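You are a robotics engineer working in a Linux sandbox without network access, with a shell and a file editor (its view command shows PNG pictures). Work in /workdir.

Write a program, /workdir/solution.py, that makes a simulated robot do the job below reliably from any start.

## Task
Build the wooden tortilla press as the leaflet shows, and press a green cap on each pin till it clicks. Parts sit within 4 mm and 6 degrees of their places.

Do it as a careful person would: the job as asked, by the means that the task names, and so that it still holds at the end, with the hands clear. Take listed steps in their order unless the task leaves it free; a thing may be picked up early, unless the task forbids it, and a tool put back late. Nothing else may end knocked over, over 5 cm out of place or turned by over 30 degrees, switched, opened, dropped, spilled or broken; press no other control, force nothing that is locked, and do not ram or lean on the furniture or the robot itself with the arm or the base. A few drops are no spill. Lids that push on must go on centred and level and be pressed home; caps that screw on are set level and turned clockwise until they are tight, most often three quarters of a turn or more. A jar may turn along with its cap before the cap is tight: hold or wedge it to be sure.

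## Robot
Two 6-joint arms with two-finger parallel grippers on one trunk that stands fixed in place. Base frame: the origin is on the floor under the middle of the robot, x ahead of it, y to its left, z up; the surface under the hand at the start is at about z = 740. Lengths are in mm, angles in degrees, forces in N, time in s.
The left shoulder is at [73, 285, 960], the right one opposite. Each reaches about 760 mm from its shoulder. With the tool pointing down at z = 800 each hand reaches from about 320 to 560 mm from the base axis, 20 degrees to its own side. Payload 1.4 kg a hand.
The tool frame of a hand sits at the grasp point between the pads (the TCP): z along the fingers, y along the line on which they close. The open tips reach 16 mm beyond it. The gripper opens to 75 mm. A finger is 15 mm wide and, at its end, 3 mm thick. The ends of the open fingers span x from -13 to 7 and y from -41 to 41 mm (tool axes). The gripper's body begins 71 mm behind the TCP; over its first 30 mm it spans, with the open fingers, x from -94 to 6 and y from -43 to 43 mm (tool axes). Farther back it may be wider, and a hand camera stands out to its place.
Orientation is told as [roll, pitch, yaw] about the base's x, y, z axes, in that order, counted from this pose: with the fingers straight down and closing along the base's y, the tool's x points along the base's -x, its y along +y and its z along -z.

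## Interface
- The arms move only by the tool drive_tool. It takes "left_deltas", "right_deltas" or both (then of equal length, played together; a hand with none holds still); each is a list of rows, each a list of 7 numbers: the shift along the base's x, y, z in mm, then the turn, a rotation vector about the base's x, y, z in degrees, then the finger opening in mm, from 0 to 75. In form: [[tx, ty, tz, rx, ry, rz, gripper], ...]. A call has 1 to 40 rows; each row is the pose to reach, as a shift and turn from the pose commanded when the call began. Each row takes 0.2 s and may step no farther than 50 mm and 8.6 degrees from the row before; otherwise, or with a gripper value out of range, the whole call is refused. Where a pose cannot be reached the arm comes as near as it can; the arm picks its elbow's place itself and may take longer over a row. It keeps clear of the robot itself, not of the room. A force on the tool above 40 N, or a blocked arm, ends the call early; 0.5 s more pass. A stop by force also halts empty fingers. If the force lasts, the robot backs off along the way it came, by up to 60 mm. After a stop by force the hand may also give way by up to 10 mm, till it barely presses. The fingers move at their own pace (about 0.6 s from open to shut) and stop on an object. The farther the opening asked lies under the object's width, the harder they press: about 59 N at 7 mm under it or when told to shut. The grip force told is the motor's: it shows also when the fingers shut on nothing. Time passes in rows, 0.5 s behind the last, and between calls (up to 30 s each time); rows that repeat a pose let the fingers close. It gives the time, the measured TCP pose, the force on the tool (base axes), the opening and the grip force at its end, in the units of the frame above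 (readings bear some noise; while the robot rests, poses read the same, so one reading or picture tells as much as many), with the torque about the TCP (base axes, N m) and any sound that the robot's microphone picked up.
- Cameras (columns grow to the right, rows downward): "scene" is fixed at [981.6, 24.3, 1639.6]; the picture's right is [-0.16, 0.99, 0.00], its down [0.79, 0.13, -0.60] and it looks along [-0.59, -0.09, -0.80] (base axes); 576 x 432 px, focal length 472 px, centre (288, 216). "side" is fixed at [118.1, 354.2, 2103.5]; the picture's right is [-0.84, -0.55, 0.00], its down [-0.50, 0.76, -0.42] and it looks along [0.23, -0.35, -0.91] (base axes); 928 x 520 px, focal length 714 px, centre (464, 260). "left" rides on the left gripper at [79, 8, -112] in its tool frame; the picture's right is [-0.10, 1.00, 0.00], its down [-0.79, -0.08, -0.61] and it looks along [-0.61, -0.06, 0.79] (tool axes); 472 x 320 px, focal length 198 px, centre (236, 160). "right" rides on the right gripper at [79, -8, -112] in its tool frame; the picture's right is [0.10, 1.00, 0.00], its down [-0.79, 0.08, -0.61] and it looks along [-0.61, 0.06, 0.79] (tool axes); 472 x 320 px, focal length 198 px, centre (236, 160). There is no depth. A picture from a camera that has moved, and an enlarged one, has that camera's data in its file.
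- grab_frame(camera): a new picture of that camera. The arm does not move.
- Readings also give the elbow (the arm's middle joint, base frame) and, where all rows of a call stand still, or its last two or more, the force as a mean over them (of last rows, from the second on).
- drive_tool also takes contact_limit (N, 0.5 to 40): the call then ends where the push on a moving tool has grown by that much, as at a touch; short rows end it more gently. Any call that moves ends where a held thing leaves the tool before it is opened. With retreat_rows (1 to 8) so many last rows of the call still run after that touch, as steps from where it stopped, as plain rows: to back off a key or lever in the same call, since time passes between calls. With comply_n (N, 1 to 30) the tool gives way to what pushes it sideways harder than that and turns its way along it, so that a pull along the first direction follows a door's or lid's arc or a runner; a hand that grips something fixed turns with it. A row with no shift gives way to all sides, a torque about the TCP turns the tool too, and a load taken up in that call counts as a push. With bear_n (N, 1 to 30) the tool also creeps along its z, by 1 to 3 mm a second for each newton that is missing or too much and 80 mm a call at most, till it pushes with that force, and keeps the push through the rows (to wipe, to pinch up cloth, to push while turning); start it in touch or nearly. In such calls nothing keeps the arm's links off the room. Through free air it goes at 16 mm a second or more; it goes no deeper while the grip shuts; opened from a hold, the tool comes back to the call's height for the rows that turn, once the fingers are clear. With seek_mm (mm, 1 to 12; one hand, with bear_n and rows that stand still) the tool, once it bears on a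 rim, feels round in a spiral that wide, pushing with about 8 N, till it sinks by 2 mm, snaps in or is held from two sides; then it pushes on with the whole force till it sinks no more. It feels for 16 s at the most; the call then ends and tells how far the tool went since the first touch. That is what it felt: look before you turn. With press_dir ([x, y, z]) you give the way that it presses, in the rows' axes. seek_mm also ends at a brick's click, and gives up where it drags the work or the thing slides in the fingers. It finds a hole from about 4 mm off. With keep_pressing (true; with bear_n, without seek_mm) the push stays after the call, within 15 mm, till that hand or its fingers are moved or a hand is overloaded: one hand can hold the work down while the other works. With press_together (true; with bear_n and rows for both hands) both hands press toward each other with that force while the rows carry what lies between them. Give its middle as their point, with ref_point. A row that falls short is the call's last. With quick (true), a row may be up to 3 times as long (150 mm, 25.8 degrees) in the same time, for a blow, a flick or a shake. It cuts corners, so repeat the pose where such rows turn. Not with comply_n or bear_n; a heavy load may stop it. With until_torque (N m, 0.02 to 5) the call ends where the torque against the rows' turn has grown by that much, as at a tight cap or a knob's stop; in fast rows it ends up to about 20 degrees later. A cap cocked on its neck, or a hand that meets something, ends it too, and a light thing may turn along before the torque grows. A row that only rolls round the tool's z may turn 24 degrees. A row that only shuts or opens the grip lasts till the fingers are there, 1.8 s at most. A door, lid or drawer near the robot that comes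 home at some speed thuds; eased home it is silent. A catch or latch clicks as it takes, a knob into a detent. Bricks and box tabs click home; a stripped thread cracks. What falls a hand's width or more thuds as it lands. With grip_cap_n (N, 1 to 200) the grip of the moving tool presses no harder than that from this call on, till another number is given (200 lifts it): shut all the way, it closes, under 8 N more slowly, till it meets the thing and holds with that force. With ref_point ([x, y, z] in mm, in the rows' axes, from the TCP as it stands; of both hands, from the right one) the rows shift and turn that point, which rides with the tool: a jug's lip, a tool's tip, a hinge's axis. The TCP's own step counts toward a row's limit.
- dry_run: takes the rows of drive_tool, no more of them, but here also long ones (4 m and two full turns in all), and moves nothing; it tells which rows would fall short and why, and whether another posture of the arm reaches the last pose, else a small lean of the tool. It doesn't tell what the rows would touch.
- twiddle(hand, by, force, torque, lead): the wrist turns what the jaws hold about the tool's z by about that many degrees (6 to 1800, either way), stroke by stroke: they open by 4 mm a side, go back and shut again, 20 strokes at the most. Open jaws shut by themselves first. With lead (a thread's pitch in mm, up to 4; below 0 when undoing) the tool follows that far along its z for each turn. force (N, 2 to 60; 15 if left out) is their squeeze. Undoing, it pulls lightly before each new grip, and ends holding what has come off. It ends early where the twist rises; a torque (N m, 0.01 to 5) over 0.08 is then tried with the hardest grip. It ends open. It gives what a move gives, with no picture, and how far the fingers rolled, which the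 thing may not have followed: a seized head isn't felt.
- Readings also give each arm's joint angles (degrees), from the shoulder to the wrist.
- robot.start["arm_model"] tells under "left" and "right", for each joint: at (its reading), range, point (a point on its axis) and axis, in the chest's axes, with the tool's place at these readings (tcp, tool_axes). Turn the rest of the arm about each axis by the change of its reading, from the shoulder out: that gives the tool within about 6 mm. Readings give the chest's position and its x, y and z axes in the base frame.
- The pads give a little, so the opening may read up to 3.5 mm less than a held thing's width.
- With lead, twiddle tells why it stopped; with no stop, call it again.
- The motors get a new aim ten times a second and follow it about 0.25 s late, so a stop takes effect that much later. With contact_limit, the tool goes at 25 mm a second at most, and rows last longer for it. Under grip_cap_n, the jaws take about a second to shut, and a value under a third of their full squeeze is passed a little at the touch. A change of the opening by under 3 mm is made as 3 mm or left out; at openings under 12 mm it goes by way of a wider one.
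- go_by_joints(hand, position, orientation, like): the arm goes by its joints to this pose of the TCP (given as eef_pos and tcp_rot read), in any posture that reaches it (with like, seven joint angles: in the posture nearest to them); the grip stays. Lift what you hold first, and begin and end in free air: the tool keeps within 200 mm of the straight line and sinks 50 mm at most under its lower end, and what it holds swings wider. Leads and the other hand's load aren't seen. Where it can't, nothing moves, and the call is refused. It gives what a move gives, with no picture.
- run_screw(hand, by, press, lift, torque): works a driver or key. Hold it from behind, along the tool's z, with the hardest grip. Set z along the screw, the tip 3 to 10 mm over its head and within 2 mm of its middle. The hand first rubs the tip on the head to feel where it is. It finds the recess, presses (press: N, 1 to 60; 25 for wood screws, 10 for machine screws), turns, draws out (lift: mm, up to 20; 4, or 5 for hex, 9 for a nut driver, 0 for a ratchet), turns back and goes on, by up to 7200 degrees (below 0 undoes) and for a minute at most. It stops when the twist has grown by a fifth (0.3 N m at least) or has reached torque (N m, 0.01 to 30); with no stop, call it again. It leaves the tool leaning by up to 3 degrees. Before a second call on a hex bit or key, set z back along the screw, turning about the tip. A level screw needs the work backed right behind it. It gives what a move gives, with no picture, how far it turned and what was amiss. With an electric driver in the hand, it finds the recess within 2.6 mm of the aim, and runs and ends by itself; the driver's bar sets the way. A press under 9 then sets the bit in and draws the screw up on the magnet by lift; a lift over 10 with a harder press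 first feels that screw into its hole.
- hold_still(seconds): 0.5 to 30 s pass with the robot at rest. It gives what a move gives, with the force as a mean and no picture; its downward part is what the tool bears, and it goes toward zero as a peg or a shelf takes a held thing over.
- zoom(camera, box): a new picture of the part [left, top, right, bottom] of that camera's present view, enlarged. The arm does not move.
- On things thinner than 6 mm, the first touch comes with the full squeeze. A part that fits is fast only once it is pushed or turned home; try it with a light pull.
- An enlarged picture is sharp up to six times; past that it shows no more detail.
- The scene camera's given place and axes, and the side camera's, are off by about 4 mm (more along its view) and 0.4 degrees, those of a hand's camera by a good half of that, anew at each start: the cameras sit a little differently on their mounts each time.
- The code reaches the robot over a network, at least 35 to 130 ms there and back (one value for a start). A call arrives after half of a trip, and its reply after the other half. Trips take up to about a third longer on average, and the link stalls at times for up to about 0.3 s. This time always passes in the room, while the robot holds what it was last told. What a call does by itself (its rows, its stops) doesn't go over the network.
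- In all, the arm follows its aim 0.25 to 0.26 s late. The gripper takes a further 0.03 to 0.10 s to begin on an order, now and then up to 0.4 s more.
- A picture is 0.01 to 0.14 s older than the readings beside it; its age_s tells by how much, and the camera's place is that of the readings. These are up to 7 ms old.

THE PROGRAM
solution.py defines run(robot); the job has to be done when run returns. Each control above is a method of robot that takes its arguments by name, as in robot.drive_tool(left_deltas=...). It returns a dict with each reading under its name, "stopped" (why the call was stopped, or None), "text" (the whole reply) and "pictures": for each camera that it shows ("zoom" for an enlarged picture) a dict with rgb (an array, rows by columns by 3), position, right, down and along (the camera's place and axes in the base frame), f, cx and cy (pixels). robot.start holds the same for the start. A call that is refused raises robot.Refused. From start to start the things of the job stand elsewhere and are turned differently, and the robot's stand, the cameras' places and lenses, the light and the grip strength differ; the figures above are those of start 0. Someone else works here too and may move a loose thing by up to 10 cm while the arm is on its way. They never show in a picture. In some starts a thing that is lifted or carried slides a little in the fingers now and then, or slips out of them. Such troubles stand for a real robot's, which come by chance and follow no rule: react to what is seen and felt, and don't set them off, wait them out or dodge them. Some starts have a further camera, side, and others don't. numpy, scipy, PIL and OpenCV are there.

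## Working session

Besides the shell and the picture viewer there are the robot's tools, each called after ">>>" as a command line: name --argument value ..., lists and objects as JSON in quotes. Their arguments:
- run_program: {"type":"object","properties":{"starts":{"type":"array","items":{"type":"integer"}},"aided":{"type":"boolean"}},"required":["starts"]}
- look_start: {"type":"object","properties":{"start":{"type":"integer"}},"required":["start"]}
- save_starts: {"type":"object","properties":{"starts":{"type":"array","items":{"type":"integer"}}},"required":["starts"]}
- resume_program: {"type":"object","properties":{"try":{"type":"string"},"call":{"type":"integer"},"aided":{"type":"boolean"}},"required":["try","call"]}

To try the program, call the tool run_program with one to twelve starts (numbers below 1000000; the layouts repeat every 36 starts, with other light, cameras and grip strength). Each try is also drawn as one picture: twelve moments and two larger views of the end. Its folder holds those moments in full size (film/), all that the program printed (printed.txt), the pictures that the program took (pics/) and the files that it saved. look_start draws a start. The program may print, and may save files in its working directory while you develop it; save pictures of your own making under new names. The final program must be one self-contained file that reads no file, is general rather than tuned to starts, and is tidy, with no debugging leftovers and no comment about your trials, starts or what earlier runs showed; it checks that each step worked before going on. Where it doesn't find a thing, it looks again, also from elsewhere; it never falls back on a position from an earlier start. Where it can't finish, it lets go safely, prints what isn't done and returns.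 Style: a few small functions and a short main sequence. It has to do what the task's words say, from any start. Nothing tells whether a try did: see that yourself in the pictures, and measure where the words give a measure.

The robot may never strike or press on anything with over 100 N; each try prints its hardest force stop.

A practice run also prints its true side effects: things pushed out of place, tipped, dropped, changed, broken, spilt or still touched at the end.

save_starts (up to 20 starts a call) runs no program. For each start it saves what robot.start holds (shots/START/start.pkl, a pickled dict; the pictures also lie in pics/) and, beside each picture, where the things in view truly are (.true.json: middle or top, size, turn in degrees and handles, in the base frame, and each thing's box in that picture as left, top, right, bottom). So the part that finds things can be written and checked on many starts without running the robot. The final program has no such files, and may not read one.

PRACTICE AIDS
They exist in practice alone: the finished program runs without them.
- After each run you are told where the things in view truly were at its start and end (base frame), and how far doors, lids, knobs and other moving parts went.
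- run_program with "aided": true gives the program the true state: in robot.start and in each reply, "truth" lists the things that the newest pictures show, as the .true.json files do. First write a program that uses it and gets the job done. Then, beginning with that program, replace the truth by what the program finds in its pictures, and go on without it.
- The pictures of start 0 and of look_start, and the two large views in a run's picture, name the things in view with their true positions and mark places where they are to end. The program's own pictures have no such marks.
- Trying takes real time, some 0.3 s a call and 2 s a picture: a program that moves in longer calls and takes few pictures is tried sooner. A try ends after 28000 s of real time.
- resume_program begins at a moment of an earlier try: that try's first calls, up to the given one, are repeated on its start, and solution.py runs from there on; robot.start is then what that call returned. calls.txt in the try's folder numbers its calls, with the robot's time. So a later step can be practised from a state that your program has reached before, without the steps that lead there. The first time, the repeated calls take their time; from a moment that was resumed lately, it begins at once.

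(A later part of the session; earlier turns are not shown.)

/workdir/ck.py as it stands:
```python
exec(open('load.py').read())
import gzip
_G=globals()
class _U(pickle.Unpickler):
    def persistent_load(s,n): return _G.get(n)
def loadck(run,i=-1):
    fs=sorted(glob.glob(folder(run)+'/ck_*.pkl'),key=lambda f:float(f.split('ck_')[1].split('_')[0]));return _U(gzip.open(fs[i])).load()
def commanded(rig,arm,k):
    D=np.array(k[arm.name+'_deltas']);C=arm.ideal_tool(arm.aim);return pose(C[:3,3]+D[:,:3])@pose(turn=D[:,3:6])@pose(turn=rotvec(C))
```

```bash
cd /workdir && cat lib/c_vision.py lib/d_arm.py; ls runs | tail -5; cat nn.sh
```

```text
# ---------------------------------------------------------------- measuring in pictures

class Body:
    """A thing or a camera with its pose and that pose's covariance; a held thing rides on a hand's camera."""

    def __init__(self, name, shape=None, local=None, cov=None):
        self.name, self.shape, self.local, self.cov, self.parent = name, shape, local, cov, None

    @property
    def T(self):
        return self.local if self.parent is None else self.parent.T @ self.local

    def attach(self, parent):
        T = self.T
        self.parent, self.local = parent, T if parent is None else inv(parent.T) @ T


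class View:
    """A picture, with the camera that took it and the solids that hid things from it then."""

    def __init__(self, picture, camera, blockers=()):
        self.camera, self.blockers, self.rgb = camera, list(blockers), picture['rgb']
        self.f, self.centre = picture['f'], np.array([picture['cx'], picture['cy']])
        self.size = np.array(self.rgb.shape[1::-1])
        self.image = cv2.GaussianBlur(self.rgb.astype(np.float32), (0, 0), 0.7)

    def project(self, points):
        x, y, z = (inv(self.camera.T)[:3, :3] @ points.T).astype(np.float32) + np.float32(inv(self.camera.T)[:3, 3:])
        depth = np.maximum(z, 1)
        return np.array([self.f * x / depth + self.centre[0], self.f * y / depth + self.centre[1]]).T, depth

    def holds(self, pixels, depth, border=5):
        (u, v), (width, height) = pixels.T, self.size - border
        return (u > border) & (v > border) & (u < width) & (v < height) & (depth > 20)


def first_hit(eye, points, bodies, shrink=0.0):
    """For each ray from the eye, at which share of the way to its point it first meets one of the bodies."""
    share, ways = np.full(len(points), np.inf), unit(points - eye)
    for body in bodies:
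        T = inv(body.T)
        start = T[:3, :3] @ eye + T[:3, 3]
        towards = (body.shape.middle - start) @ T[:3, :3]
        rays = np.flatnonzero((ways @ towards) ** 2 > towards @ towards - body.shape.half @ body.shape.half)
        if len(rays):
            slowness = 1 / (T[:3, :3] @ (points[rays] - eye).T + 1e-9)
            boxes = body.shape.boxes + np.array([[shrink], [-shrink]]) - start
            a, b = (boxes[:, k].T[..., None] * slowness[:, None] for k in (0, 1))
            near, far = functools.reduce(np.maximum, np.minimum(a, b)), functools.reduce(np.minimum, np.maximum(a, b))
            share[rays] = np.minimum(share[rays], np.where((near < far) & (near > 0), near, np.inf).min(0))
    return share


def outline(view, body, chosen=slice(None)):
    """Where the body's rounded edges show: world points, pixels, depths, normals in the picture, blur in mm."""
    shape, T, camera = body.shape, body.T, view.camera.T
    points = carry(T, shape.points[chosen])
    along, outward = shape.along[chosen] @ T[:3, :3].T, shape.outward[chosen] @ T[:3, :3].T
    across = np.cross(along, unit(points - camera[:3, 3]))
    slant = norm(across, axis=1)
    across = unit(across)
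    facing = np.sum(outward * np.cross(along, across), 1)
    crease = facing > shape.opening[chosen] + 1e-6
    side = np.where(np.sum(across * outward, 1, keepdims=True) < 0, -across, across)
    points = points + np.where(crease[:, None], outward, side) * shape.radius[chosen, None]
    shows = (facing >= -shape.opening[chosen]) & (slant > 0.2)
    return points, *view.project(points), unit(across @ camera[:3, :2]), crease * shape.radius[chosen] / 2, shows


def visible_edges(view, body, solids, spacing=5):
    """Numbers of the body's edge points that the view shows, a few pixels apart."""
    points, pixels, depth, _, _, shows = outline(view, body)
    chosen = np.flatnonzero(shows & view.holds(pixels, depth))
    cell = (pixels[chosen] // spacing).astype(int) @ (1, 1000) + body.shape.edge[chosen] * 1000000
    chosen = chosen[np.unique(cell, return_index=True)[1]]
    return chosen[first_hit(view.camera.T[:3, 3], points[chosen], solids + view.blockers, 0.7) > 1]


def edge_peaks(view, pixels, normals, reach, most=6):
    """Offsets and strengths of the clearest changes of colour across each expected edge."""
    offsets = np.arange(-reach - 1, reach + 1.1, 0.5)
    line = pixels[:, None] + offsets[:, None] * normals[:, None] - 0.5
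    beside = (normals[:, ::-1] * (-1.5, 1.5))[:, None]
    colours = sum(cv2.remap(view.image, np.float32(line + k * beside), None, cv2.INTER_LINEAR,
                            borderMode=cv2.BORDER_REPLICATE) for k in (-1, 0, 1)) / 3
    change = (colours[:, 2:] - colours[:, :-2]) / (cv2.blur(colours, (13, 1))[:, 1:-1] + 12)
    grey = change.mean(-1)
    strength = np.sqrt(grey ** 2 + 3 * ((change - grey[..., None]) ** 2).sum(-1))
    before, here, after = strength[:, :-2], strength[:, 1:-1], strength[:, 2:]
    peak = np.where((here > before) & (here >= after) & (here > 0.025), here, 0)
    where = offsets[2:-2] + np.clip((before - after) / np.minimum(before - 2 * here + after, -1e-9), -2, 2) / 4
    best = np.argsort(-peak, 1)[:, :most]
    peak = np.take_along_axis(peak, best, 1)
    return np.take_along_axis(where, best, 1), peak / (peak + 0.12)


def measure(view, body, solids, free, prior, doubt):
    """The body's edge points in a view: how they move with the free poses, and where edges lie near them."""
    chosen = visible_edges(view, body, solids)
    if not len(chosen):
        return None
    points, pixels, depth, normals, blur, _ = outline(view, body, chosen)
    pull = np.c_[normals, -np.sum((pixels - view.centre) * normals, 1) / view.f] * (view.f / depth)[:, None]
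    pull = pull @ view.camera.T[:3, :3].T
    slopes = np.zeros((len(chosen), len(free), 6))
    for mover, sign in ((body, 1), (body.parent, 1), (view.camera, -1)):
        if mover in free:
            R, origin = mover.T[:3, :3], mover.T[:3, 3]
            slopes[:, free.index(mover)] += sign * np.c_[pull @ R, np.cross(points - origin, pull) @ R * RAD]
    slopes = slopes.reshape(len(chosen), -1)
    noise = np.hypot(0.6, (0.15 + blur) * view.f / depth)
    width = np.sqrt(np.sum(slopes @ prior * slopes, 1))
    offsets, strengths = edge_peaks(view, pixels, normals, int(np.clip(2.5 * np.median(np.hypot(noise, doubt * width)) + 1, 3, 40)))
    edge = body.shape.edge[chosen]
    weight = 1 / (1 + np.bincount(edge)[edge] / 6)
    return slopes, offsets, strengths, noise, width, weight


def fit(views, bodies, free, solids=None, doubts=(1, 0.3, 0.05)):
    """Adjusts the free poses till the bodies' edges lie on those in the views.

    Returns, for each view and body, how well each edge point agrees with the picture.
    """
    prior, starts = block_diag(*[b.cov for b in free]), [b.local for b in free]
    state = np.zeros(len(prior))
    for doubt in doubts:
        found = {(v, b): m for v in views for b in bodies
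                 if (m := measure(v, b, solids or bodies, free, prior, doubt))}
        if not found:
            return {}
        slopes, offsets, strengths, noise, width, weight = map(np.concatenate, zip(*found.values()))
        step = np.zeros(len(prior))
        for share in np.linspace(doubt, doubt * 0.3, 8):
            sigma = np.hypot(noise, share * width)
            votes = strengths * np.exp(-0.5 * ((offsets - (slopes @ step)[:, None]) / sigma[:, None]) ** 2)
            votes /= votes.sum(1, keepdims=True) + 0.08
            agreed = votes.sum(1)
            trust = weight / np.hypot(noise, share * width / 3) ** 2
            information = (slopes.T * (agreed * trust)) @ slopes + inv(prior)
            step = np.linalg.solve(information, slopes.T @ (trust * (votes * offsets).sum(1)) - inv(prior) @ state)
        state += step
        for body, start, change in zip(free, starts, state.reshape(-1, 6)):
            body.local = nudge(start, change)
    for k, body in enumerate(free):
        body.cov = inv(information)[6 * k:6 * k + 6, 6 * k:6 * k + 6]
    pieces = np.split(agreed, np.cumsum([len(m[0]) for m in found.values()])[:-1])
    return dict(zip(found, pieces))


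def agreement(found, body):
    """The share of the body's expected edges that the pictures bear out, and their number."""
    agreed = np.concatenate([[]] + [piece for key, piece in found.items() if key[1] is body])
    return agreed.sum() / (len(agreed) + 1e-3), len(agreed)


# ---------------------------------------------------------------- searching in pictures

def edge_maps(view, normals, blur, mask=1):
    """For each direction across an edge, how clearly such an edge passes near each pixel."""
    logs = np.log(view.image + 12)
    grey = logs.mean(-1, keepdims=True)
    logs = np.dstack([grey, (logs - grey) * 1.7])
    dx, dy = cv2.Sobel(logs, -1, 1, 0) / 4, cv2.Sobel(logs, -1, 0, 1) / 4
    xx, xy, yy = (np.einsum('ijk,ijk->ij', a, b) * mask for a, b in ((dx, dx), (dx, dy), (dy, dy)))
    maps = []
    for u, v in normals:
        lead = np.maximum((xx - yy) * (u * u - v * v) + 4 * xy * u * v, 0) / (u * u + v * v + 1e-6) / np.sqrt(xx + yy + 1e-6)
        clear = cv2.dilate(np.float32(lead / (lead + 0.1)), np.ones((2 * int(blur - 0.3) + 1,) * 2))
        maps.append(cv2.GaussianBlur(clear, (0, 0), 0.7 * blur))
    return maps


def swivel(view, bodies):
    """Turns the view's camera, within its doubt, to where the bodies' edges agree best with the picture."""
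    found = [outline(view, body, visible_edges(view, body, bodies, 12)) for body in bodies]
    points, normals = (np.vstack([f[k] for f in found]) for k in (0, 3))
    if len(points) < 20:
        return
    local = carry(inv(view.camera.T), points)
    span = 2.5 * np.sqrt(np.diag(view.camera.cov)[3:] + np.diag(view.camera.cov)[:3].max() / (np.median(local[:, 2]) * RAD) ** 2)
    pitch = 2.5 / view.f / RAD
    turns = grid(*(np.arange(-np.ceil(s / p), np.ceil(s / p) + 1) * p for s, p in zip(span, (pitch, pitch, 2.5 * pitch))))
    seen = np.float32(local) @ np.float32(pose(turn=turns)[:, :3, :3])
    pixels = np.clip(view.f * seen[..., :2] / seen[..., 2:] + view.centre, 0, view.size - 1).astype(int)
    direction = np.round(np.arctan2(normals[:, 1], normals[:, 0]) * 8 / np.pi).astype(int) % 8
    scores = np.array(edge_maps(view, spin(Z, np.arange(8) * 22.5)[:, :2, 0], 2))[direction, pixels[..., 1], pixels[..., 0]].mean(1)
    view.camera.local = view.camera.local @ pose(turn=turns[scores.argmax()])


# ---------------------------------------------------------------- the arms

LOWER = np.array([-148, -88, 2, -88, 2, -118.])
UPPER = np.array([173, 118, 175, 88, 178, 118.])
FRICTION = np.array([0.28, 0.45, 0.3, 0.65, 0.68, 0.5])  # degrees by which a joint trails its aim
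LOAD_FRICTION = np.array([0, 0.085, 0.07, 0.15, 0.15, 0])  # and by how many more for each N m
JUMP = np.array([0.06, 0.15, 0.25, 0.18, 0.15, 0.18])  # degrees by which a sticking joint misses a short step
STIFFNESS = np.array([80, 80, 80, 10, 10, 10]) * 1000 * RAD  # N mm for each degree
WRIST_TO_TOOL = pose((44, 0, 166.3))
LINK_SHAPES = {1: Shape([((-45, -50, -40), (45, 50, 305))], pitch=40), 2: Shape([((-100, -45, -35), (35, 45, 280))], pitch=40),
               3: Shape([((-70, -38, 35), (70, 38, 108)), ((-35, -45, -35), (35, 45, 40))], pitch=25),
               6: Shape([((-14, -14, -126), (78, 14, -108)), ((76, -20, -130), (105, 20, -100))])}
OFFSET, DRIFT, SAG, PLAY, BASE, MOUNT = (slice(k, k + 6) for k in range(0, 36, 6))
DOUBTS = np.r_[1, 1, 1, 3, 3, 3, [0.08] * 6, 0.1, 0.2, 0.2, 0.5, 0.5, 0.5, [0.08] * 6,
               10, 10, 5, 0.7, 0.7, 0.7, 2.5, 2.5, 2.5, 0.3, 0.3, 0.3]


@functools.cache
def gripper_shape(width):
    boxes = [((-96, -52, -86), (9, 52, -58)), ((-92, -30, -140), (-14, 30, -86))]
    for back, front in itertools.pairwise((-58, -46, -37, -28, -20, -12, -6, 0, 5, 10, 13, 16)):
        heel = np.interp(back, (-51, -37, -22, 0, 16), (-93, -55, -40, -20, -7))
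        thickness = np.interp(back, (-55, 0, 16), (27, 7, 3))
        boxes += [((heel, y, back), (7, y + thickness, front)) for y in (width / 2, -width / 2 - thickness)]
    return Shape(boxes)


def weight_torques(q):
    """Roughly what the arm's own weight asks of each joint, in N m."""
    upper, fore, hand = np.moveaxis(np.cumsum(q[..., 1:4], -1) * RAD, -1, 0)
    side = (q[..., 4] - 90) * RAD
    wrist = (1.07 + 0.55 * np.cos(side)) * np.sin(hand)
    elbow = wrist + 4.9 * np.sin(fore) - 1.4 * np.cos(fore)
    return np.stack([0 * side, elbow + 8.5 * np.sin(upper), elbow, wrist, 0.55 * np.cos(hand) * np.sin(side), 0 * side], -1)


def picture_pose(picture):
    axes = np.array([picture['right'], picture['down'], picture['along']]).T
    return pose(picture['position'], rotvec(axes))


def leverage(T, frame, shift=np.zeros(3), turn=np.zeros(3)):
    """How the pose T moves, in its own axes, when a frame that carries it shifts and turns in that frame's axes."""
    D = inv(T) @ frame
    shift, turn = D[:3, :3] @ shift, D[:3, :3] @ turn
    return np.r_[shift + np.cross(D[:3, 3], turn) * RAD, turn]


class Arm:
    """One arm: its kinematics, and a running estimate of how far it truly is from what its motors read."""

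    def __init__(self, name, start):
        self.name, self.sign = name, 1 if name == 'right' else -1
        self.stand = pose((60, -300 * self.sign, 960))
        self.axes = (self.sign * Z, Y, Y, Y, self.sign * X, self.sign * Z)
        self.errors, self.cov = np.zeros(36), np.diag(DOUBTS ** 2)
        self.mount = inv(self.told_pose(start)) @ picture_pose(start['pictures'][name])
        self.camera = Body(name)
        self.q = np.delete(start[name + '_joint angles'], 2)
        self.lean, self.drags, self.grip, self.held = np.zeros(6), np.zeros((2, 6)), 75.0, None
        self.read(start)
        self.aim = self.q

    def told_pose(self, reply):
        T = pose(reply[self.name + '_eef_pos'])
        T[:3, :3] = Rotation.from_euler('xyz', reply[self.name + '_tcp_rot'], degrees=True).as_matrix() * (-1, 1, -1)
        return T

    def frames(self, q, stand):
        """The frames of the six joints and of the tool."""
        shifts = ((0, 0, 0), (20, 0, 0), (0, 0, 264), (-60, 0, 245), (0, 0, 74), (0, 0, 0))
        angles = np.moveaxis(q - (0, 0, 0, 0, 90, 0), -1, 0)
        steps = [pose(shift, np.multiply.outer(angle, axis)) for shift, angle, axis in zip(shifts, angles, self.axes)]
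        return list(itertools.accumulate([stand, *steps, WRIST_TO_TOOL], np.matmul))[1:]

    def ideal_tool(self, q):
        return self.frames(q, self.stand)[-1]

    def bend(self, q):
        """True joint angles less the read ones."""
        e = self.errors
        return e[OFFSET] + e[DRIFT] + e[SAG] * weight_torques(q) + e[PLAY] * self.lean

    def true_frames(self, q):
        return self.frames(q + self.bend(q), nudge(self.stand, self.errors[BASE]))

    def jacobian(self, frames, T):
        return np.array([leverage(T, frame, turn=axis) for frame, axis in zip(frames, self.axes)]).T

    def solve(self, T):
        """Joint readings at which the tool truly stands at the pose(s) T; NaN where it cannot."""
        W = inv(nudge(self.stand, self.errors[BASE])) @ T @ inv(WRIST_TO_TOOL)
        x, y, z = np.moveaxis(W[..., :3, 3], -1, 0)
        swing = np.arctan2(y, x)
        M = spin(Z, -swing / RAD) @ W
        pitch = np.arctan2(M[..., 0, 2], M[..., 2, 2]) % (2 * np.pi)
        out, up, forearm = np.hypot(x, y) - 20 - 74 * np.sin(pitch), z - 74 * np.cos(pitch), np.hypot(60, 245)
        cosine = (out ** 2 + up ** 2 - 264 ** 2 - forearm ** 2) / (2 * 264 * forearm)
        fold = np.arccos(np.clip(cosine, -1, 1))
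        shoulder = np.arctan2(out, up) - np.arctan2(forearm * np.sin(fold), 264 + forearm * cosine)
        elbow = fold + np.arctan2(60, 245)
        q = np.stack([self.sign * swing, shoulder, elbow, pitch - shoulder - elbow,
                      np.pi / 2 - self.sign * np.arcsin(np.clip(M[..., 1, 2], -1, 1)),
                      self.sign * np.arctan2(M[..., 1, 0], M[..., 1, 1])], -1) / RAD
        return np.where(np.abs(cosine)[..., None] < 1, q - self.bend(q), np.nan)

    def read(self, reply):
        """Takes in a reply's readings; the tool's read pose refines the rounded joint angles."""
        q = np.delete(reply[self.name + '_joint angles'], 2)
        frames = self.frames(q, self.stand)
        rows = np.vstack([np.eye(6), self.jacobian(frames, frames[-1]) * np.repeat([[0.4], [1]], 3, 0)])
        miss = gap(frames[-1], self.told_pose(reply)) * np.repeat([0.4, 1], 3)
        q = q + np.linalg.lstsq(rows, np.r_[np.zeros(6), miss], rcond=None)[0]
        keep = np.ones(36)
        keep[DRIFT] = np.exp(-norm(q - self.q) / 25)
        self.errors, self.cov = self.errors * keep, self.cov * np.outer(keep, keep) + np.diag(DOUBTS ** 2 * (1 - keep ** 2))
        self.lean = np.where(np.abs(q - self.q) > 0.15, np.sign(q - self.q), self.lean)
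        self.q, self.width = q, reply[self.name + '_width']
        self.predict()

    def predict(self):
        frames = self.true_frames(self.q)
        self.tool = frames[-1]
        self.expected = self.camera.local = nudge(self.tool @ self.mount, self.errors[MOUNT])
        J, stand = self.jacobian(frames, self.expected), nudge(self.stand, self.errors[BASE])
        base = np.array([leverage(self.expected, stand, unit6[:3], unit6[3:]) for unit6 in np.eye(6)]).T
        self.slopes = np.hstack([J, J, J * weight_torques(self.q), J * self.lean, base, np.eye(6)])
        self.camera.cov = self.slopes @ self.cov @ self.slopes.T + spread(0.1, 0.02)

    def learn(self):
        """Passes what the pictures told of the camera's pose on to the estimate of the errors."""
        before = self.slopes @ self.cov @ self.slopes.T + spread(0.1, 0.02)
        gain = self.cov @ self.slopes.T @ inv(before)
        self.errors = self.errors + gain @ gap(self.expected, self.camera.local)
        self.cov = self.cov - gain @ (before - self.camera.cov) @ gain.T
        self.predict()

    def solids(self, q=None, width=None):
        """The gripper and the links, at one posture or at many."""
        frames = self.true_frames(self.q if q is None else q)
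        hand = Body(self.name, gripper_shape(round(self.width if width is None else width)), frames[-1])
        return [hand] + [Body(self.name, shape, frames[k]) for k, shape in LINK_SHAPES.items()]

    def lag(self, q, way):
        """By how much the joints trail their aims when they go that way, from -1 to 1."""
        learnt = self.drags[0] * (1 - way) / 2 + self.drags[1] * (1 + way) / 2
        return way * (FRICTION + LOAD_FRICTION * np.abs(weight_torques(q))) + learnt

    def give(self, q, force, tip):
        """How far beyond q the soft joints must aim to push with a force at the tip, and to bear the load."""
        frames = self.true_frames(q)
        loads = [(force, frames[-1] @ tip)]
        if self.held:
            loads.append((self.held.weight * Z, frames[-1] @ self.grasp()))
        torques = sum(np.stack([np.sum(np.cross(T[..., :3, 3] - frame[..., :3, 3], push) * (frame[..., :3, :3] @ axis), -1)
                                for frame, axis in zip(frames, self.axes)], -1) for push, T in loads)
        return torques / STIFFNESS

    def grasp(self):
        """The held part's pose in the tool's frame."""
        return inv(self.tool) @ self.held.T


029_start84
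029_start85
029_start86
029_start87
029_start89
#!/bin/bash
# usage: nn.sh run from to  -> notes between call numbers
awk -v a=$2 -v b=$3 '$1+0>=a && $1+0<=b' runs/$1/notes.txt | sed -E 's/ +/ /g' | cut -c1-${4:-170}
```

```bash
cd /workdir && ls -d runs/029_*; for r in runs/029_*; do echo $r $(grep -c SETBACK $r/notes.txt) $(tail -1 $r/calls.txt | cut -c1-60); done
```

```text
runs/029_start111
runs/029_start73
runs/029_start74
runs/029_start76
runs/029_start79
runs/029_start80
runs/029_start82
runs/029_start84
runs/029_start85
runs/029_start86
runs/029_start87
runs/029_start89
runs/029_start111 0 647 817.7 s drive_tool
runs/029_start73 0 735 902.2 s drive_tool
runs/029_start74 0 698 822.4 s drive_tool
runs/029_start76 1 601 723.2 s drive_tool
runs/029_start79 2 919 1321.2 s drive_tool
runs/029_start80 4 1338 1455.2 s drive_tool
runs/029_start82 0 642 838.0 s drive_tool
runs/029_start84 0 628 847.3 s drive_tool
runs/029_start85 4 952 1049.3 s drive_tool
runs/029_start86 0 645 771.5 s drive_tool
runs/029_start87 0 855 1051.3 s drive_tool
runs/029_start89 2 895 1096.8 s drive_tool
```

```bash
cd /workdir && grep -nE "JOB|SETBACK|CHECKPOINT" runs/029_start85/notes.txt | cut -c1-150; echo; grep -nE "JOB|SETBACK|CHECKPOINT" runs/029_start80/notes.txt | cut -c1-150; echo;  grep -nE "JOB|SETBACK|CHECKPOINT" runs/029_start89/notes.txt | cut -c1-150
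```

```text
1:5 JOB tall post (21.8, -112, 54.1) 0
30:83 CHECKPOINT tall post 115.4
31:83 JOB short post (21.8, 112, 41.5) 0
49:118 CHECKPOINT short post 151.3
50:118 JOB tall post (-21.8, -112, 54.1) 0
59:132 SETBACK stopped in row 10 (left hand): the held thing left the tool; the commanded pose is now the measured one
60:132 JOB tall post (-21.8, -112, 54.1) 1
86:199 CHECKPOINT tall post 250.0
87:199 JOB short post (-21.8, 112, 41.5) 0
104:241 CHECKPOINT short post 299.8
105:241 JOB lid (0, 0, 28) 0
170:408 CHECKPOINT lid 431.0
171:408 JOB pin (-0.8, 112, 61.3) 0
200:465 CHECKPOINT pin 504.7
201:465 JOB lever (0, 11.5, 86) 0
208:476 SETBACK the lever is not where it should be
209:476 JOB lever (0, 11.5, 86) 1
214:481 SETBACK stopped in row 1 (left hand): the held thing left the tool; the commanded pose is now the measured one
215:481 JOB lever (0, 11.5, 86) 2
285:689 SETBACK the lever does not go in
286:689 JOB lever (0, 11.5, 86) 3
303:733 CHECKPOINT lever 743.2
304:733 JOB pin (-0.8, -112, 86.3) 0
325:778 CHECKPOINT pin 796.4
326:778 JOB cap (40.2, 112, 61.3) 0
354:835 CHECKPOINT cap 887.7
355:835 JOB cap (40.2, -112, 86.3) 0
399:950 CHECKPOINT cap 1039.2

1:5 JOB tall post (21.8, -112, 54.1) 0
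38:96 CHECKPOINT tall post 136.0
39:96 JOB short post (21.8, 112, 41.5) 0
57:138 CHECKPOINT short post 192.5
58:138 JOB tall post (-21.8, -112, 54.1) 0
76:178 CHECKPOINT tall post 240.3
77:178 JOB short post (-21.8, 112, 41.5) 0
95:211 CHECKPOINT short post 282.8
96:211 JOB lid (0, 0, 28) 0
102:220 SETBACK stopped in row 10 (left hand): the held thing left the tool; the commanded pose is now the measured one
103:220 JOB lid (0, 0, 28) 1
185:452 SETBACK the lid does not go in
186:452 JOB lid (0, 0, 28) 2
238:630 SETBACK the lid does not go in
239:630 JOB lid (0, 0, 28) 3
291:809 SETBACK the lid does not go in
292:809 JOB lid (0, 0, 28) 4
346:963 JOB lid (0, 0, 28) 5
353:980 CHECKPOINT lid 1004.8
354:980 JOB pin (-0.8, 112, 61.3) 0
376:1027 CHECKPOINT pin 1065.3
377:1027 JOB lever (0, 11.5, 86) 0
426:1131 CHECKPOINT lever 1159.6
427:1131 JOB pin (-0.8, -112, 86.3) 0
450:1184 CHECKPOINT pin 1218.0
451:1184 JOB cap (40.2, 112, 61.3) 0
486:1276 CHECKPOINT cap 1346.6
487:1276 JOB cap (40.2, -112, 86.3) 0
516:1334 CHECKPOINT cap 1441.9

1:5 JOB tall post (21.8, -112, 54.1) 0
33:89 CHECKPOINT tall post 125.7
34:89 JOB short post (21.8, 112, 41.5) 0
51:132 CHECKPOINT short post 178.6
52:132 JOB tall post (-21.8, -112, 54.1) 0
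80:190 CHECKPOINT tall post 245.0
81:190 JOB short post (-21.8, 112, 41.5) 0
130:318 CHECKPOINT short post 400.4
131:318 JOB lid (0, 0, 28) 0
136:331 SETBACK out of the left arm's reach
137:331 JOB lid (0, 0, 28) 1
173:414 CHECKPOINT lid 501.2
174:414 JOB pin (-0.8, 112, 61.3) 0
201:458 CHECKPOINT pin 556.9
202:458 JOB lever (0, 11.5, 86) 0
225:516 CHECKPOINT lever 620.3
226:516 JOB pin (-0.8, -112, 86.3) 0
250:565 CHECKPOINT pin 678.1
251:565 JOB cap (40.2, 112, 61.3) 0
290:654 CHECKPOINT cap 799.3
291:654 JOB cap (40.2, -112, 86.3) 0
352:839 SETBACK the cap does not go in
353:839 JOB cap (40.2, -112, 86.3) 1
376:891 CHECKPOINT cap 1082.9
```

```bash
cd /workdir && ./nn.sh 029_start85 241 408 120 | head -70
```

```text
241 CHECKPOINT short post 299.8
241 JOB lid (0, 0, 28) 0
241 plan lid 4.3 0 [(0, 0, 49), (1, 0, 49)] 2
246 confirm lid 0.84 894 [ 0.6 0.4 0.4 0. -0.7 -0.1] [0.1 0.1 0.1 0.1 0.2 0. ]
249 arrive [ 0.7 -0.7 0.6 0.1 0.2 0. ]
250 width 27.9
255 confirm lid 0.83 774 [-0.2 -0.5 0.6 -0.1 0.2 -0.1] [0.1 0.1 0.2 0.1 0.2 0. ]
255 plan lid 4.14 0 [(0, 0, 54), (1, 0, 54)] 2
259 confirm lid 0.79 597 [-0.6 -1. -0.2 0.1 0.7 0.2] [0.1 0.3 0.3 0.1 0.1 0.1]
263 confirm lid 0.78 584 [ 0.1 -0.4 0.3 0.2 -0.1 0.1] [0.1 0.3 0.3 0.1 0.1 0.1]
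265 lined up True [-0.3 -0.4 31. 0.2 -0.1 0.1] [ 0. -0. 0.]
269 confirm lid 0.78 571 [ 0.1 0.8 -0.2 -0.1 -0.2 -0.2] [0.1 0.3 0.2 0.1 0.1 0.1]
269 step [ 1.9 0.7 29.3 0.1 -0.7 -0.2]
273 confirm lid 0.77 590 [-0. 0.3 -0.3 0.2 0. 0.1] [0.1 0.3 0.3 0.1 0.1 0.1]
273 lined up True [-0.4 -0.5 33.1 -0.1 0.2 0.1] [-0.2 -0.5 -0. ]
277 confirm lid 0.79 589 [ 0. -0.4 0.3 0.1 -0.1 0. ] [0.1 0.3 0.3 0.1 0.1 0.1]
277 step [ 2.4 -1.5 29.5 0. -0.2 0.1]
281 confirm lid 0.79 576 [ 0.1 -0.3 0.3 0.2 -0.2 -0.1] [0.1 0.3 0.2 0.1 0.1 0.1]
281 step [ 2.5 -1.5 29.5 0.3 -0.1 -0. ]
285 confirm lid 0.79 591 [ 0. 0.4 -0.3 0. -0.1 0.1] [0.1 0.3 0.2 0.1 0.1 0.1]
288 lined up True [ 0.5 0.4 30.9 -0.2 0.3 0.1] [0.1 0.1 0. ]
292 confirm lid 0.78 580 [-0. -0. -0.2 0.1 0. -0. ] [0.1 0.3 0.3 0.1 0.1 0.1]
292 step [ 2.5 -0.3 29.4 -0.1 -0.1 0.1]
296 confirm lid 0.78 592 [ 0. 0.4 -0.2 -0.1 0. 0. ] [0.1 0.3 0.2 0.1 0.1 0.1]
299 lined up True [-1.8 -0.6 32.3 -0. 0.3 0.3] [-1.9 -0.6 -0. ]
303 confirm lid 0.79 585 [-0. 0.1 0.1 0.1 -0. -0. ] [0.1 0.3 0.3 0.1 0.1 0.1]
303 step [-0.8 0.1 29.6 0. 0.2 0.4]
307 confirm lid 0.79 584 [ 0. -0.7 0.5 -0. -0. -0. ] [0.1 0.3 0.2 0.1 0.1 0.1]
307 step [-0.2 -0.1 29.5 0.2 0. 0.3]
311 confirm lid 0.79 587 [ 0.1 0.4 -0. -0.1 -0.1 -0. ] [0.1 0.3 0.2 0.1 0.1 0.1]
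315 lined up True [ 1.1 0.2 30.8 0.2 -0.3 0.1] [ 1.5 -0.1 0. ]
319 confirm lid 0.79 591 [-0.1 -0.1 -0.2 0.2 0.1 0. ] [0.1 0.3 0.2 0.1 0.1 0.1]
319 step [ 2.5 -0.5 29.4 0.2 -0.4 0.1]
323 confirm lid 0.78 605 [ 0.1 -0.2 0.1 0.1 -0.2 0. ] [0.1 0.3 0.2 0.1 0.1 0.1]
328 lined up True [ 1.2 0.9 30.8 0.3 -0.2 0.2] [1. 1.2 0. ]
332 confirm lid 0.78 577 [-0.1 -0.2 0.1 0.1 0.1 -0. ] [0.1 0.3 0.2 0.1 0.1 0.1]
332 step [ 1.5 -0.2 29.5 0.2 -0.2 -0. ]
336 confirm lid 0.78 589 [ 0.1 0.1 0. -0. -0.1 0. ] [0.1 0.3 0.2 0.1 0.1 0.1]
343 lined up False [-1.8 1.3 32.5 -0.2 0.5 0. ] [-1.2 0.9 0. ]
347 confirm lid 0.78 579 [-0.1 -0.1 -0. 0.2 0.1 0. ] [0.1 0.3 0.3 0.1 0.1 0.1]
347 step [-1.1 1.2 29.5 -0.1 0.5 0.2]
351 confirm lid 0.79 574 [ 0. -0.4 0.4 -0. -0.1 -0.1] [0.1 0.3 0.2 0.1 0.1 0.1]
351 step [-1.1 1.4 29.5 -0.1 0.5 0.1]
355 confirm lid 0.78 585 [ 0. 0.7 -0.1 -0.3 -0. 0. ] [0.1 0.3 0.2 0.1 0.1 0.1]
358 lined up True [-0.7 -1. 31.7 -0.2 0. 0.1] [-0.5 -0.9 -0. ]
362 confirm lid 0.79 567 [-0. -0.1 -0.3 0.3 0.1 0. ] [0.1 0.3 0.2 0.1 0.1 0.1]
362 step [ 0.9 -1.8 29.5 0. -0.2 0.2]
366 confirm lid 0.78 575 [ 0. -0.4 0.4 -0. -0. -0. ] [0.1 0.3 0.2 0.1 0.1 0.1]
366 step [ 0.8 -1.8 29.5 0.1 -0.2 0.1]
370 confirm lid 0.78 572 [ 0.1 0. -0.1 0. -0.1 0. ] [0.1 0.3 0.2 0.1 0.1 0.1]
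371 lined up True [ 1.1 1.2 30.3 0.1 0.1 -0.1] [1.1 1.2 0. ]
375 confirm lid 0.78 582 [-0.1 0.1 -0.3 0.1 0.1 0. ] [0.1 0.3 0.2 0.1 0.1 0.1]
375 step [ 4. -0. 29.4 -0. -0.6 -0.1]
379 confirm lid 0.79 583 [ 0.1 0.3 -0. -0.1 -0.1 -0. ] [0.1 0.3 0.2 0.1 0.1 0.1]
386 lined up False [-0.2 0.5 31.2 -0.1 0.1 -0.5] [1. 0.2 0. ]
390 confirm lid 0.79 581 [-0.2 -0.2 -0.1 0.1 0.2 0. ] [0.1 0.3 0.2 0.1 0.1 0.1]
390 step [ 1.4 0.2 25. 0. 0.1 0.1]
394 confirm lid 0.8 555 [-0.1 -0.1 -0.1 0. 0.2 0. ] [0.1 0.3 0.2 0.1 0.1 0.1]
394 step [ 1. -0.2 17.3 0. 0. 0. ]
395 step [ 1.5 -0.1 10.1 -0.2 -0.4 0.1]
396 step [ 1.9 0.1 2.8 -0.2 -0.5 0.2]
397 step [ 0.8 -0.2 -0.5 0. -0. -0. ]
400 confirm lid 0.83 474 [ 0.2 0. 0.4 -0. -0.3 -0. ] [0.1 0.3 0.2 0.1 0.1 0.1]
400 sideways [ 0.2 -0.4 -0. ]
407 confirm lid 0.84 771 [ 0.3 0.5 -0.8 0. 0.1 0.3] [0.1 0.1 0.1 0.1 0.1 0.1]
407 miss lid [-0.1 1.6 -1.1 0.1 -0. 0.4]
408 CHECKPOINT lid 431.0
408 JOB pin (-0.8, 112, 61.3) 0
408 plan pin 4.68 0 [(0, 0, 5), (3, 0, 5)] 51
408 plan pin 4.66 0 [(0, 0, 5), (3, 0, 5)] 61
```

```bash
cd /workdir && cat t31.py; python3 t31.py 029_start85 259 408 'lid|short' | cut -c1-220 | head -50
```

```text
exec(open('ck.py').read())
run=sys.argv[1];S,L=readlog(run);names=sys.argv[4].split(',');last=None
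for i in range(int(sys.argv[2]),int(sys.argv[3]),int(sys.argv[5]) if len(sys.argv)>5 else 1):
    r=L[i-1][2]
    if isinstance(r,str) or not r.get('truth'): continue
    th=r['truth'];th=th['things'] if isinstance(th,dict) else th
    s=' | '.join(f"{t['name'][-5:]} {t['centre']} y{t['yaw']} t{t['tilt']}" for t in th if any(n in t['name'] for n in names))
    if s!=last and s: print(i,s)
    last=s or last
```

```bash
cd /workdir && python3 t31.py 029_start85 259 408 'lid,short' | cut -c1-220 | head -50
```

```text
259  post [470.0, 267.0, 793.0] y90.0 t0 |  post [514.0, 267.0, 793.0] y-89.0 t0 | s lid [492.0, 176.0, 847.0] y-90.0 t1
260  post [471.0, 267.0, 794.0] y90.0 t1 |  post [514.0, 267.0, 793.0] y-89.0 t0 | s lid [491.0, 177.0, 834.0] y-90.0 t1
261  post [471.0, 267.0, 794.0] y90.0 t1 |  post [514.0, 267.0, 793.0] y-89.0 t0 | s lid [492.0, 177.0, 834.0] y-90.0 t1
264  post [470.0, 267.0, 793.0] y90.0 t0 |  post [514.0, 267.0, 793.0] y-89.0 t0 | s lid [492.0, 178.0, 834.0] y-90.0 t1
265  post [470.0, 267.0, 793.0] y90.0 t0 |  post [514.0, 267.0, 793.0] y-89.0 t0 | s lid [492.0, 180.0, 834.0] y-90.0 t1
266  post [470.0, 267.0, 793.0] y90.0 t0 |  post [514.0, 267.0, 793.0] y-89.0 t0 | s lid [494.0, 179.0, 833.0] y-90.0 t1
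270  post [470.0, 267.0, 793.0] y90.0 t0 |  post [514.0, 267.0, 793.0] y-89.0 t0 | s lid [493.0, 178.0, 837.0] y-90.0 t0
271  post [470.0, 267.0, 793.0] y90.0 t0 |  post [514.0, 267.0, 793.0] y-89.0 t0 | s lid [492.0, 178.0, 837.0] y-90.0 t0
274  post [470.0, 267.0, 793.0] y90.0 t0 |  post [514.0, 267.0, 793.0] y-89.0 t0 | s lid [495.0, 177.0, 834.0] y-90.0 t0
278  post [470.0, 267.0, 793.0] y90.0 t0 |  post [514.0, 267.0, 793.0] y-89.0 t0 | s lid [495.0, 177.0, 833.0] y-90.0 t1
282  post [470.0, 267.0, 793.0] y90.0 t0 |  post [514.0, 267.0, 794.0] y-90.0 t1 | s lid [493.0, 178.0, 833.0] y-90.0 t1
286  post [470.0, 267.0, 793.0] y90.0 t0 |  post [514.0, 267.0, 793.0] y-90.0 t0 | s lid [491.0, 179.0, 836.0] y-90.0 t0
287  post [470.0, 267.0, 793.0] y90.0 t0 |  post [514.0, 267.0, 793.0] y-90.0 t0 | s lid [493.0, 178.0, 836.0] y-90.0 t0
288  post [470.0, 267.0, 793.0] y90.0 t0 |  post [514.0, 267.0, 793.0] y-90.0 t0 | s lid [493.0, 179.0, 836.0] y-90.0 t0
289  post [470.0, 267.0, 793.0] y90.0 t0 |  post [514.0, 267.0, 793.0] y-90.0 t0 | s lid [495.0, 179.0, 834.0] y-90.0 t0
293  post [470.0, 267.0, 793.0] y90.0 t0 |  post [514.0, 267.0, 794.0] y-90.0 t0 | s lid [493.0, 179.0, 834.0] y-90.0 t0
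294  post [470.0, 267.0, 793.0] y90.0 t0 |  post [514.0, 267.0, 793.0] y-90.0 t0 | s lid [492.0, 179.0, 834.0] y-90.0 t0
295  post [470.0, 267.0, 793.0] y90.0 t0 |  post [514.0, 267.0, 793.0] y-90.0 t0 | s lid [491.0, 179.0, 834.0] y-90.0 t0
296  post [470.0, 267.0, 793.0] y90.0 t0 |  post [514.0, 267.0, 793.0] y-90.0 t0 | s lid [491.0, 180.0, 834.0] y-90.0 t0
297  post [470.0, 267.0, 793.0] y90.0 t0 |  post [514.0, 267.0, 793.0] y-90.0 t0 | s lid [489.0, 180.0, 834.0] y-89.0 t1
298  post [470.0, 267.0, 793.0] y90.0 t0 |  post [514.0, 267.0, 793.0] y-90.0 t0 | s lid [491.0, 180.0, 834.0] y-89.0 t0
299  post [470.0, 267.0, 793.0] y90.0 t0 |  post [514.0, 267.0, 793.0] y-90.0 t0 | s lid [492.0, 179.0, 836.0] y-89.0 t0
300  post [470.0, 267.0, 793.0] y90.0 t0 |  post [514.0, 267.0, 793.0] y-90.0 t0 | s lid [492.0, 179.0, 834.0] y-89.0 t0
304  post [471.0, 267.0, 794.0] y90.0 t1 |  post [514.0, 267.0, 793.0] y-90.0 t0 | s lid [493.0, 179.0, 833.0] y-89.0 t0
308  post [470.0, 267.0, 794.0] y90.0 t0 |  post [514.0, 267.0, 793.0] y-90.0 t0 | s lid [492.0, 179.0, 833.0] y-90.0 t0
309  post [470.0, 267.0, 793.0] y90.0 t0 |  post [514.0, 267.0, 793.0] y-90.0 t0 | s lid [492.0, 179.0, 833.0] y-90.0 t0
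311  post [470.0, 267.0, 793.0] y90.0 t0 |  post [514.0, 267.0, 793.0] y-90.0 t0 | s lid [492.0, 179.0, 834.0] y-90.0 t0
312  post [471.0, 267.0, 794.0] y90.0 t1 |  post [514.0, 267.0, 793.0] y-90.0 t0 | s lid [493.0, 178.0, 834.0] y-90.0 t0
313  post [470.0, 267.0, 793.0] y90.0 t0 |  post [514.0, 267.0, 793.0] y-90.0 t0 | s lid [494.0, 178.0, 834.0] y-90.0 t0
314  post [470.0, 267.0, 793.0] y90.0 t0 |  post [514.0, 267.0, 793.0] y-90.0 t0 | s lid [494.0, 179.0, 834.0] y-90.0 t1
316  post [470.0, 267.0, 793.0] y90.0 t0 |  post [514.0, 267.0, 793.0] y-90.0 t0 | s lid [495.0, 179.0, 833.0] y-90.0 t1
320  post [470.0, 267.0, 793.0] y90.0 t0 |  post [513.0, 267.0, 794.0] y-90.0 t2 | s lid [493.0, 179.0, 833.0] y-90.0 t1
324  post [470.0, 267.0, 793.0] y90.0 t0 |  post [514.0, 267.0, 793.0] y-90.0 t0 | s lid [493.0, 179.0, 833.0] y-90.0 t1
325  post [470.0, 267.0, 793.0] y90.0 t0 |  post [514.0, 267.0, 793.0] y-90.0 t0 | s lid [493.0, 179.0, 834.0] y-90.0 t1
329  post [470.0, 267.0, 793.0] y90.0 t0 |  post [514.0, 267.0, 793.0] y-90.0 t0 | s lid [493.0, 179.0, 833.0] y-90.0 t1
330  post [470.0, 267.0, 793.0] y90.0 t0 |  post [514.0, 267.0, 793.0] y-90.0 t0 | s lid [494.0, 179.0, 833.0] y-90.0 t1
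333  post [470.0, 267.0, 794.0] y90.0 t0 |  post [513.0, 267.0, 794.0] y-90.0 t2 | s lid [491.0, 179.0, 833.0] y-90.0 t0
337  post [470.0, 267.0, 793.0] y90.0 t0 |  post [514.0, 267.0, 793.0] y-90.0 t0 | s lid [490.0, 179.0, 834.0] y-90.0 t1
339  post [470.0, 267.0, 793.0] y90.0 t0 |  post [514.0, 267.0, 793.0] y-90.0 t0 | s lid [490.0, 179.0, 837.0] y-90.0 t0
340  post [470.0, 267.0, 793.0] y90.0 t0 |  post [514.0, 267.0, 793.0] y-90.0 t0 | s lid [490.0, 178.0, 837.0] y-90.0 t0
341  post [470.0, 267.0, 793.0] y90.0 t0 |  post [514.0, 267.0, 793.0] y-90.0 t0 | s lid [491.0, 180.0, 837.0] y-90.0 t0
342  post [470.0, 267.0, 793.0] y90.0 t0 |  post [514.0, 267.0, 793.0] y-90.0 t0 | s lid [490.0, 180.0, 837.0] y-90.0 t0
344  post [470.0, 267.0, 793.0] y90.0 t0 |  post [514.0, 267.0, 793.0] y-90.0 t0 | s lid [491.0, 180.0, 834.0] y-90.0 t0
350  post [470.0, 267.0, 793.0] y90.0 t1 |  post [514.0, 267.0, 793.0] y-90.0 t0 | s lid [491.0, 180.0, 834.0] y-90.0 t0
352  post [470.0, 267.0, 794.0] y90.0 t1 |  post [514.0, 267.0, 793.0] y-90.0 t0 | s lid [491.0, 180.0, 834.0] y-90.0 t0
354  post [470.0, 267.0, 794.0] y90.0 t1 |  post [514.0, 267.0, 793.0] y-90.0 t0 | s lid [492.0, 180.0, 834.0] y-90.0 t0
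355  post [470.0, 267.0, 793.0] y90.0 t0 |  post [514.0, 267.0, 793.0] y-90.0 t0 | s lid [492.0, 180.0, 834.0] y-90.0 t0
356  post [470.0, 267.0, 793.0] y90.0 t0 |  post [514.0, 267.0, 793.0] y-90.0 t0 | s lid [491.0, 178.0, 834.0] y-90.0 t0
357  post [470.0, 267.0, 793.0] y90.0 t0 |  post [514.0, 267.0, 793.0] y-90.0 t0 | s lid [492.0, 178.0, 834.0] y-90.0 t0
358  post [470.0, 267.0, 793.0] y90.0 t0 |  post [514.0, 267.0, 793.0] y-90.0 t0 | s lid [492.0, 178.0, 835.0] y-90.0 t0
```

```bash
cd /workdir && ./nn.sh 029_start80 220 452 100 | grep -v confirm | head -50; ./nn.sh 029_start85 481 733 100 | grep -v confirm | head -60
```

```text
220 SETBACK stopped in row 10 (left hand): the held thing left the tool; the commanded pose is now t
220 JOB lid (0, 0, 28) 1
229 lid [0. 0.2 0.3 0.8 0.8 0.8 0. 0. 0.8 0.6 0. 0.8 0. 0.6 0. 0.8 0. 0. 0. ] 0.0
229 plan lid 7.82 0 [(0, 0, 52), (31, 0, 52), (31, 1, 43), (1, 1, 43)] 6
235 arrive [-0.3 -1.1 1. 0.4 -0. 0.7]
236 width 28.1
240 plan lid 6.7 0 [(0, 0, 54), (31, 0, 54), (31, 1, 43), (1, 1, 43)] 8
254 plan lid 3.62 0 [(0, 1, 43), (1, 1, 43)] 4
263 arrive [ 0.4 0.9 -0.2 0.1 0. -0.2]
264 width 28.1
268 plan lid 3.19 0 [(0, 1, 54), (1, 1, 54)] 2
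282 lined up True [ 0. -0.1 30.4 0.1 0.3 0.1] [ 0. -0. 0.]
286 step [-1.3 0.1 22.8 0. 0.2 0.7]
287 step [ 1.7 -0.9 17.6 0.2 -0.3 0.2]
288 step [ 1.3 -1.2 9.5 0.1 0. 0.1]
289 step [ 1.1 -1.4 3. 0.3 -0.1 -0.1]
290 step [ 1.1 -1.1 0.3 0.2 -0. -0.1]
293 sideways [-1.2 1.1 -0.6]
304 lined up False [ 0.5 -1.8 2.9 -0.2 -0. -0.6] [0. 0. 0.]
305 step [ 1.2 -1.7 -0.5 -0.2 -0.4 0.1]
308 sideways [-0.8 1.3 0.3]
319 lined up False [-0. -1. 3.2 0. 0.1 -0.1] [-0. 0. 0.]
320 step [ 0.6 -2.7 -0.3 -0.3 -0.1 -0. ]
323 sideways [-0.7 2.8 -1.1]
334 lined up False [ 1.3 -2.3 5.9 -0.3 0.2 -0.4] [ 0. -0. 0.]
335 step [ 1.3 -4.5 -2. -0.8 -0.7 0.4]
338 sideways [-0.4 3.6 -0.2]
349 lined up False [ 0.5 -0.8 4.2 -0.2 0. -0.1] [-0. 0. 0.]
350 step [ 0.9 -4.3 -2.4 -0.8 -0.4 0.3]
353 sideways [-0.2 2.9 -0.1]
364 lined up False [-0. -1.2 3.2 -0.2 0.1 0. ] [-0. -0. -0.]
365 step [ 0.9 -5.1 -2.2 -1. -0.3 0.1]
368 sideways [-0.2 3.6 -0.5]
379 lined up False [ 0.3 -0.6 3.7 -0.1 0.1 -0.2] [0. 0. 0.]
380 step [-0.2 -5.2 -3.7 -1.1 -0.4 0.5]
383 sideways [-0.6 3.7 2.1]
394 lined up False [-0.4 -1. 2.8 -0.1 0.4 -0.1] [0. 0. 0.]
395 step [ 0.6 -4.8 -1.6 -0.9 -0.4 0.3]
398 sideways [-0.5 4. -0.9]
407 lined up True [ 0.5 -0.5 3.9 -0.1 -0.1 0. ] [ 0. -0. 0.]
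408 step [ 1.3 -4.9 -1.6 -1. -0.5 0.1]
411 sideways [-0.7 3.5 -0.8]
422 lined up False [ 1.5 -2.9 4.6 -0.2 0.3 -0.3] [0. 0. 0.]
423 step [ 1. -7.3 -3. -1.4 0.1 -0. ]
426 sideways [-0.7 5.1 0.1]
433 lined up True [-0.4 -0.4 2.5 0. 0.2 0. ] [-0. -0. -0.]
434 step [ 1.2 -4.1 -2.2 -0.9 -0.5 0.3]
437 sideways [-0.9 2.4 -0.1]
448 lined up False [ 1.1 -2.7 2.9 0. 0.4 -0. ] [-0. 0. 0.]
449 step [ 1.8 -5.4 -1.8 -0.6 -0.4 0.1]
481 SETBACK stopped in row 1 (left hand): the held thing left the tool; the commanded pose is now th
481 JOB lever (0, 11.5, 86) 2
490 lever [0. 0.2 0.3 0.8 0.7 0.8 0. 0. 0. 0. 0.6 0.5 0. 0.5 0.5 0.8 0.7 0.8 0.7] 0.71
490 plan lever 4.23 0 [(0, 0, 3), (1, 0, 3)] 2
497 arrive [ 0.2 -0.3 -0.7 -0.2 -0.1 0.2]
498 width 27.7
502 plan lever 3.51 0 [(0, 0, 108), (1, 0, 108)] 2
515 lined up True [-0.2 0.2 33.3 0.2 0.1 -0.2] [ 0. -0. 0.]
520 step [-0.4 -0.8 30.3 -0. 0.5 -0.4]
525 step [ 0.5 -1.1 30.7 -0.2 0.1 -0.4]
530 again lever 0.8 614 [ 0.1 1.7 -2.5 -0.2 0.6 -0.6] [0.6 0.8 0.7 0.8 0.7 0.8 0.7 0.6 0.5 0.8 0.7 0
537 lined up False [ 0.3 0.4 31.2 0.3 0.1 0.3] [-0. -0.1 -0. ]
542 step [ 3.7 -1.7 30.6 0.2 -0.7 0.9]
553 lined up True [-0.2 0.4 32.7 -0.1 0.3 0.4] [0.3 0.1 0. ]
558 step [-0.4 -0.3 30.9 -0.3 0.1 -0.2]
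570 lined up False [-0.8 -0.3 31.6 0.3 0.6 0. ] [-0.9 0.2 0. ]
575 step [-0.6 0.9 27.1 0.4 1. 0.4]
579 step [-1.1 0.3 16.1 -0.2 0.2 -0.1]
580 step [ 0.5 0.5 11.1 -0. -0.3 0.2]
581 step [-1. 1.1 3.1 0.2 -0. 0.1]
582 step [-1.2 1.1 2.5 0.2 0. 0.1]
588 lined up True [ 0.2 -0.1 6.5 0.1 0.1 0.2] [-0. -0. -0.]
589 step [ 0.3 3.7 -0.6 1.4 0.1 -0. ]
592 sideways [ 0.8 -2.9 0.7]
598 lined up True [-0.4 -0.2 3.5 0.2 0. -0.2] [-0. 0. 0.]
599 step [-1.2 3.9 -0.3 1.2 0.1 -0. ]
602 sideways [ 1.3 -4. 1.2]
613 lined up False [-1.5 2.6 0.9 1.1 0.4 0. ] [ 0. -0. 0.]
614 step [-2.1 5.9 -3.7 2.2 0.1 -0.1]
617 sideways [ 2.1 -8.1 3.7]
628 lined up False [-0.2 4.7 -1.5 1.3 -0.6 0.2] [-0. 0. 0.]
631 sideways [-0.6 -5.6 0.3]
642 lined up False [-0.2 1.2 3.2 0.1 -0.3 0.6] [ 0. -0. 0.]
643 step [-2.1 4.6 -4. 1.6 0.6 -0.1]
646 sideways [ 2.6 -4.8 4.8]
657 lined up False [-0.1 3.2 -2.6 1.2 0.3 -0.2] [ 0. -0. 0.]
660 sideways [-0.1 -3. 1.7]
671 lined up False [-0.2 2. 0.5 1.1 0.1 -0. ] [0. 0. 0.]
674 sideways [ 0. -2.3 -1.8]
685 lined up False [-0.1 1. 7.3 0.1 0.1 0.3] [-0. -0. -0.]
686 step [-2.2 6.9 -3.2 2.1 0.2 0.2]
689 sideways [ 3.1 -6.9 3.4]
689 SETBACK the lever does not go in
689 JOB lever (0, 11.5, 86) 3
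693 plan lever 3.57 0 [(0, 0, 108), (1, 0, 108)] 2
710 lined up False [ 0.7 -0.7 30.1 -0.4 -0.3 -0.5] [ 0. -0. 0.]
715 step [-0.1 0.1 25.3 -0.2 0.3 -0.3]
720 step [ 0. 0.3 18.3 -0. -0.3 0. ]
721 step [ 0.3 1.2 10.9 0. -0. 0.2]
722 step [ 1.2 -0. 3.6 0.1 0. 0.1]
723 step [ 0.4 0.6 -0.5 0.1 0. 0.1]
726 sideways [ 0.1 -0.3 0.3]
732 miss lever [ 0.1 0.2 -0.3 0. -0.5 0.1]
733 CHECKPOINT lever 743.2
733 JOB pin (-0.8, -112, 86.3) 0
733 plan pin 4.71 0 [(0, 1, 4), (2, 1, 4)] 49
```

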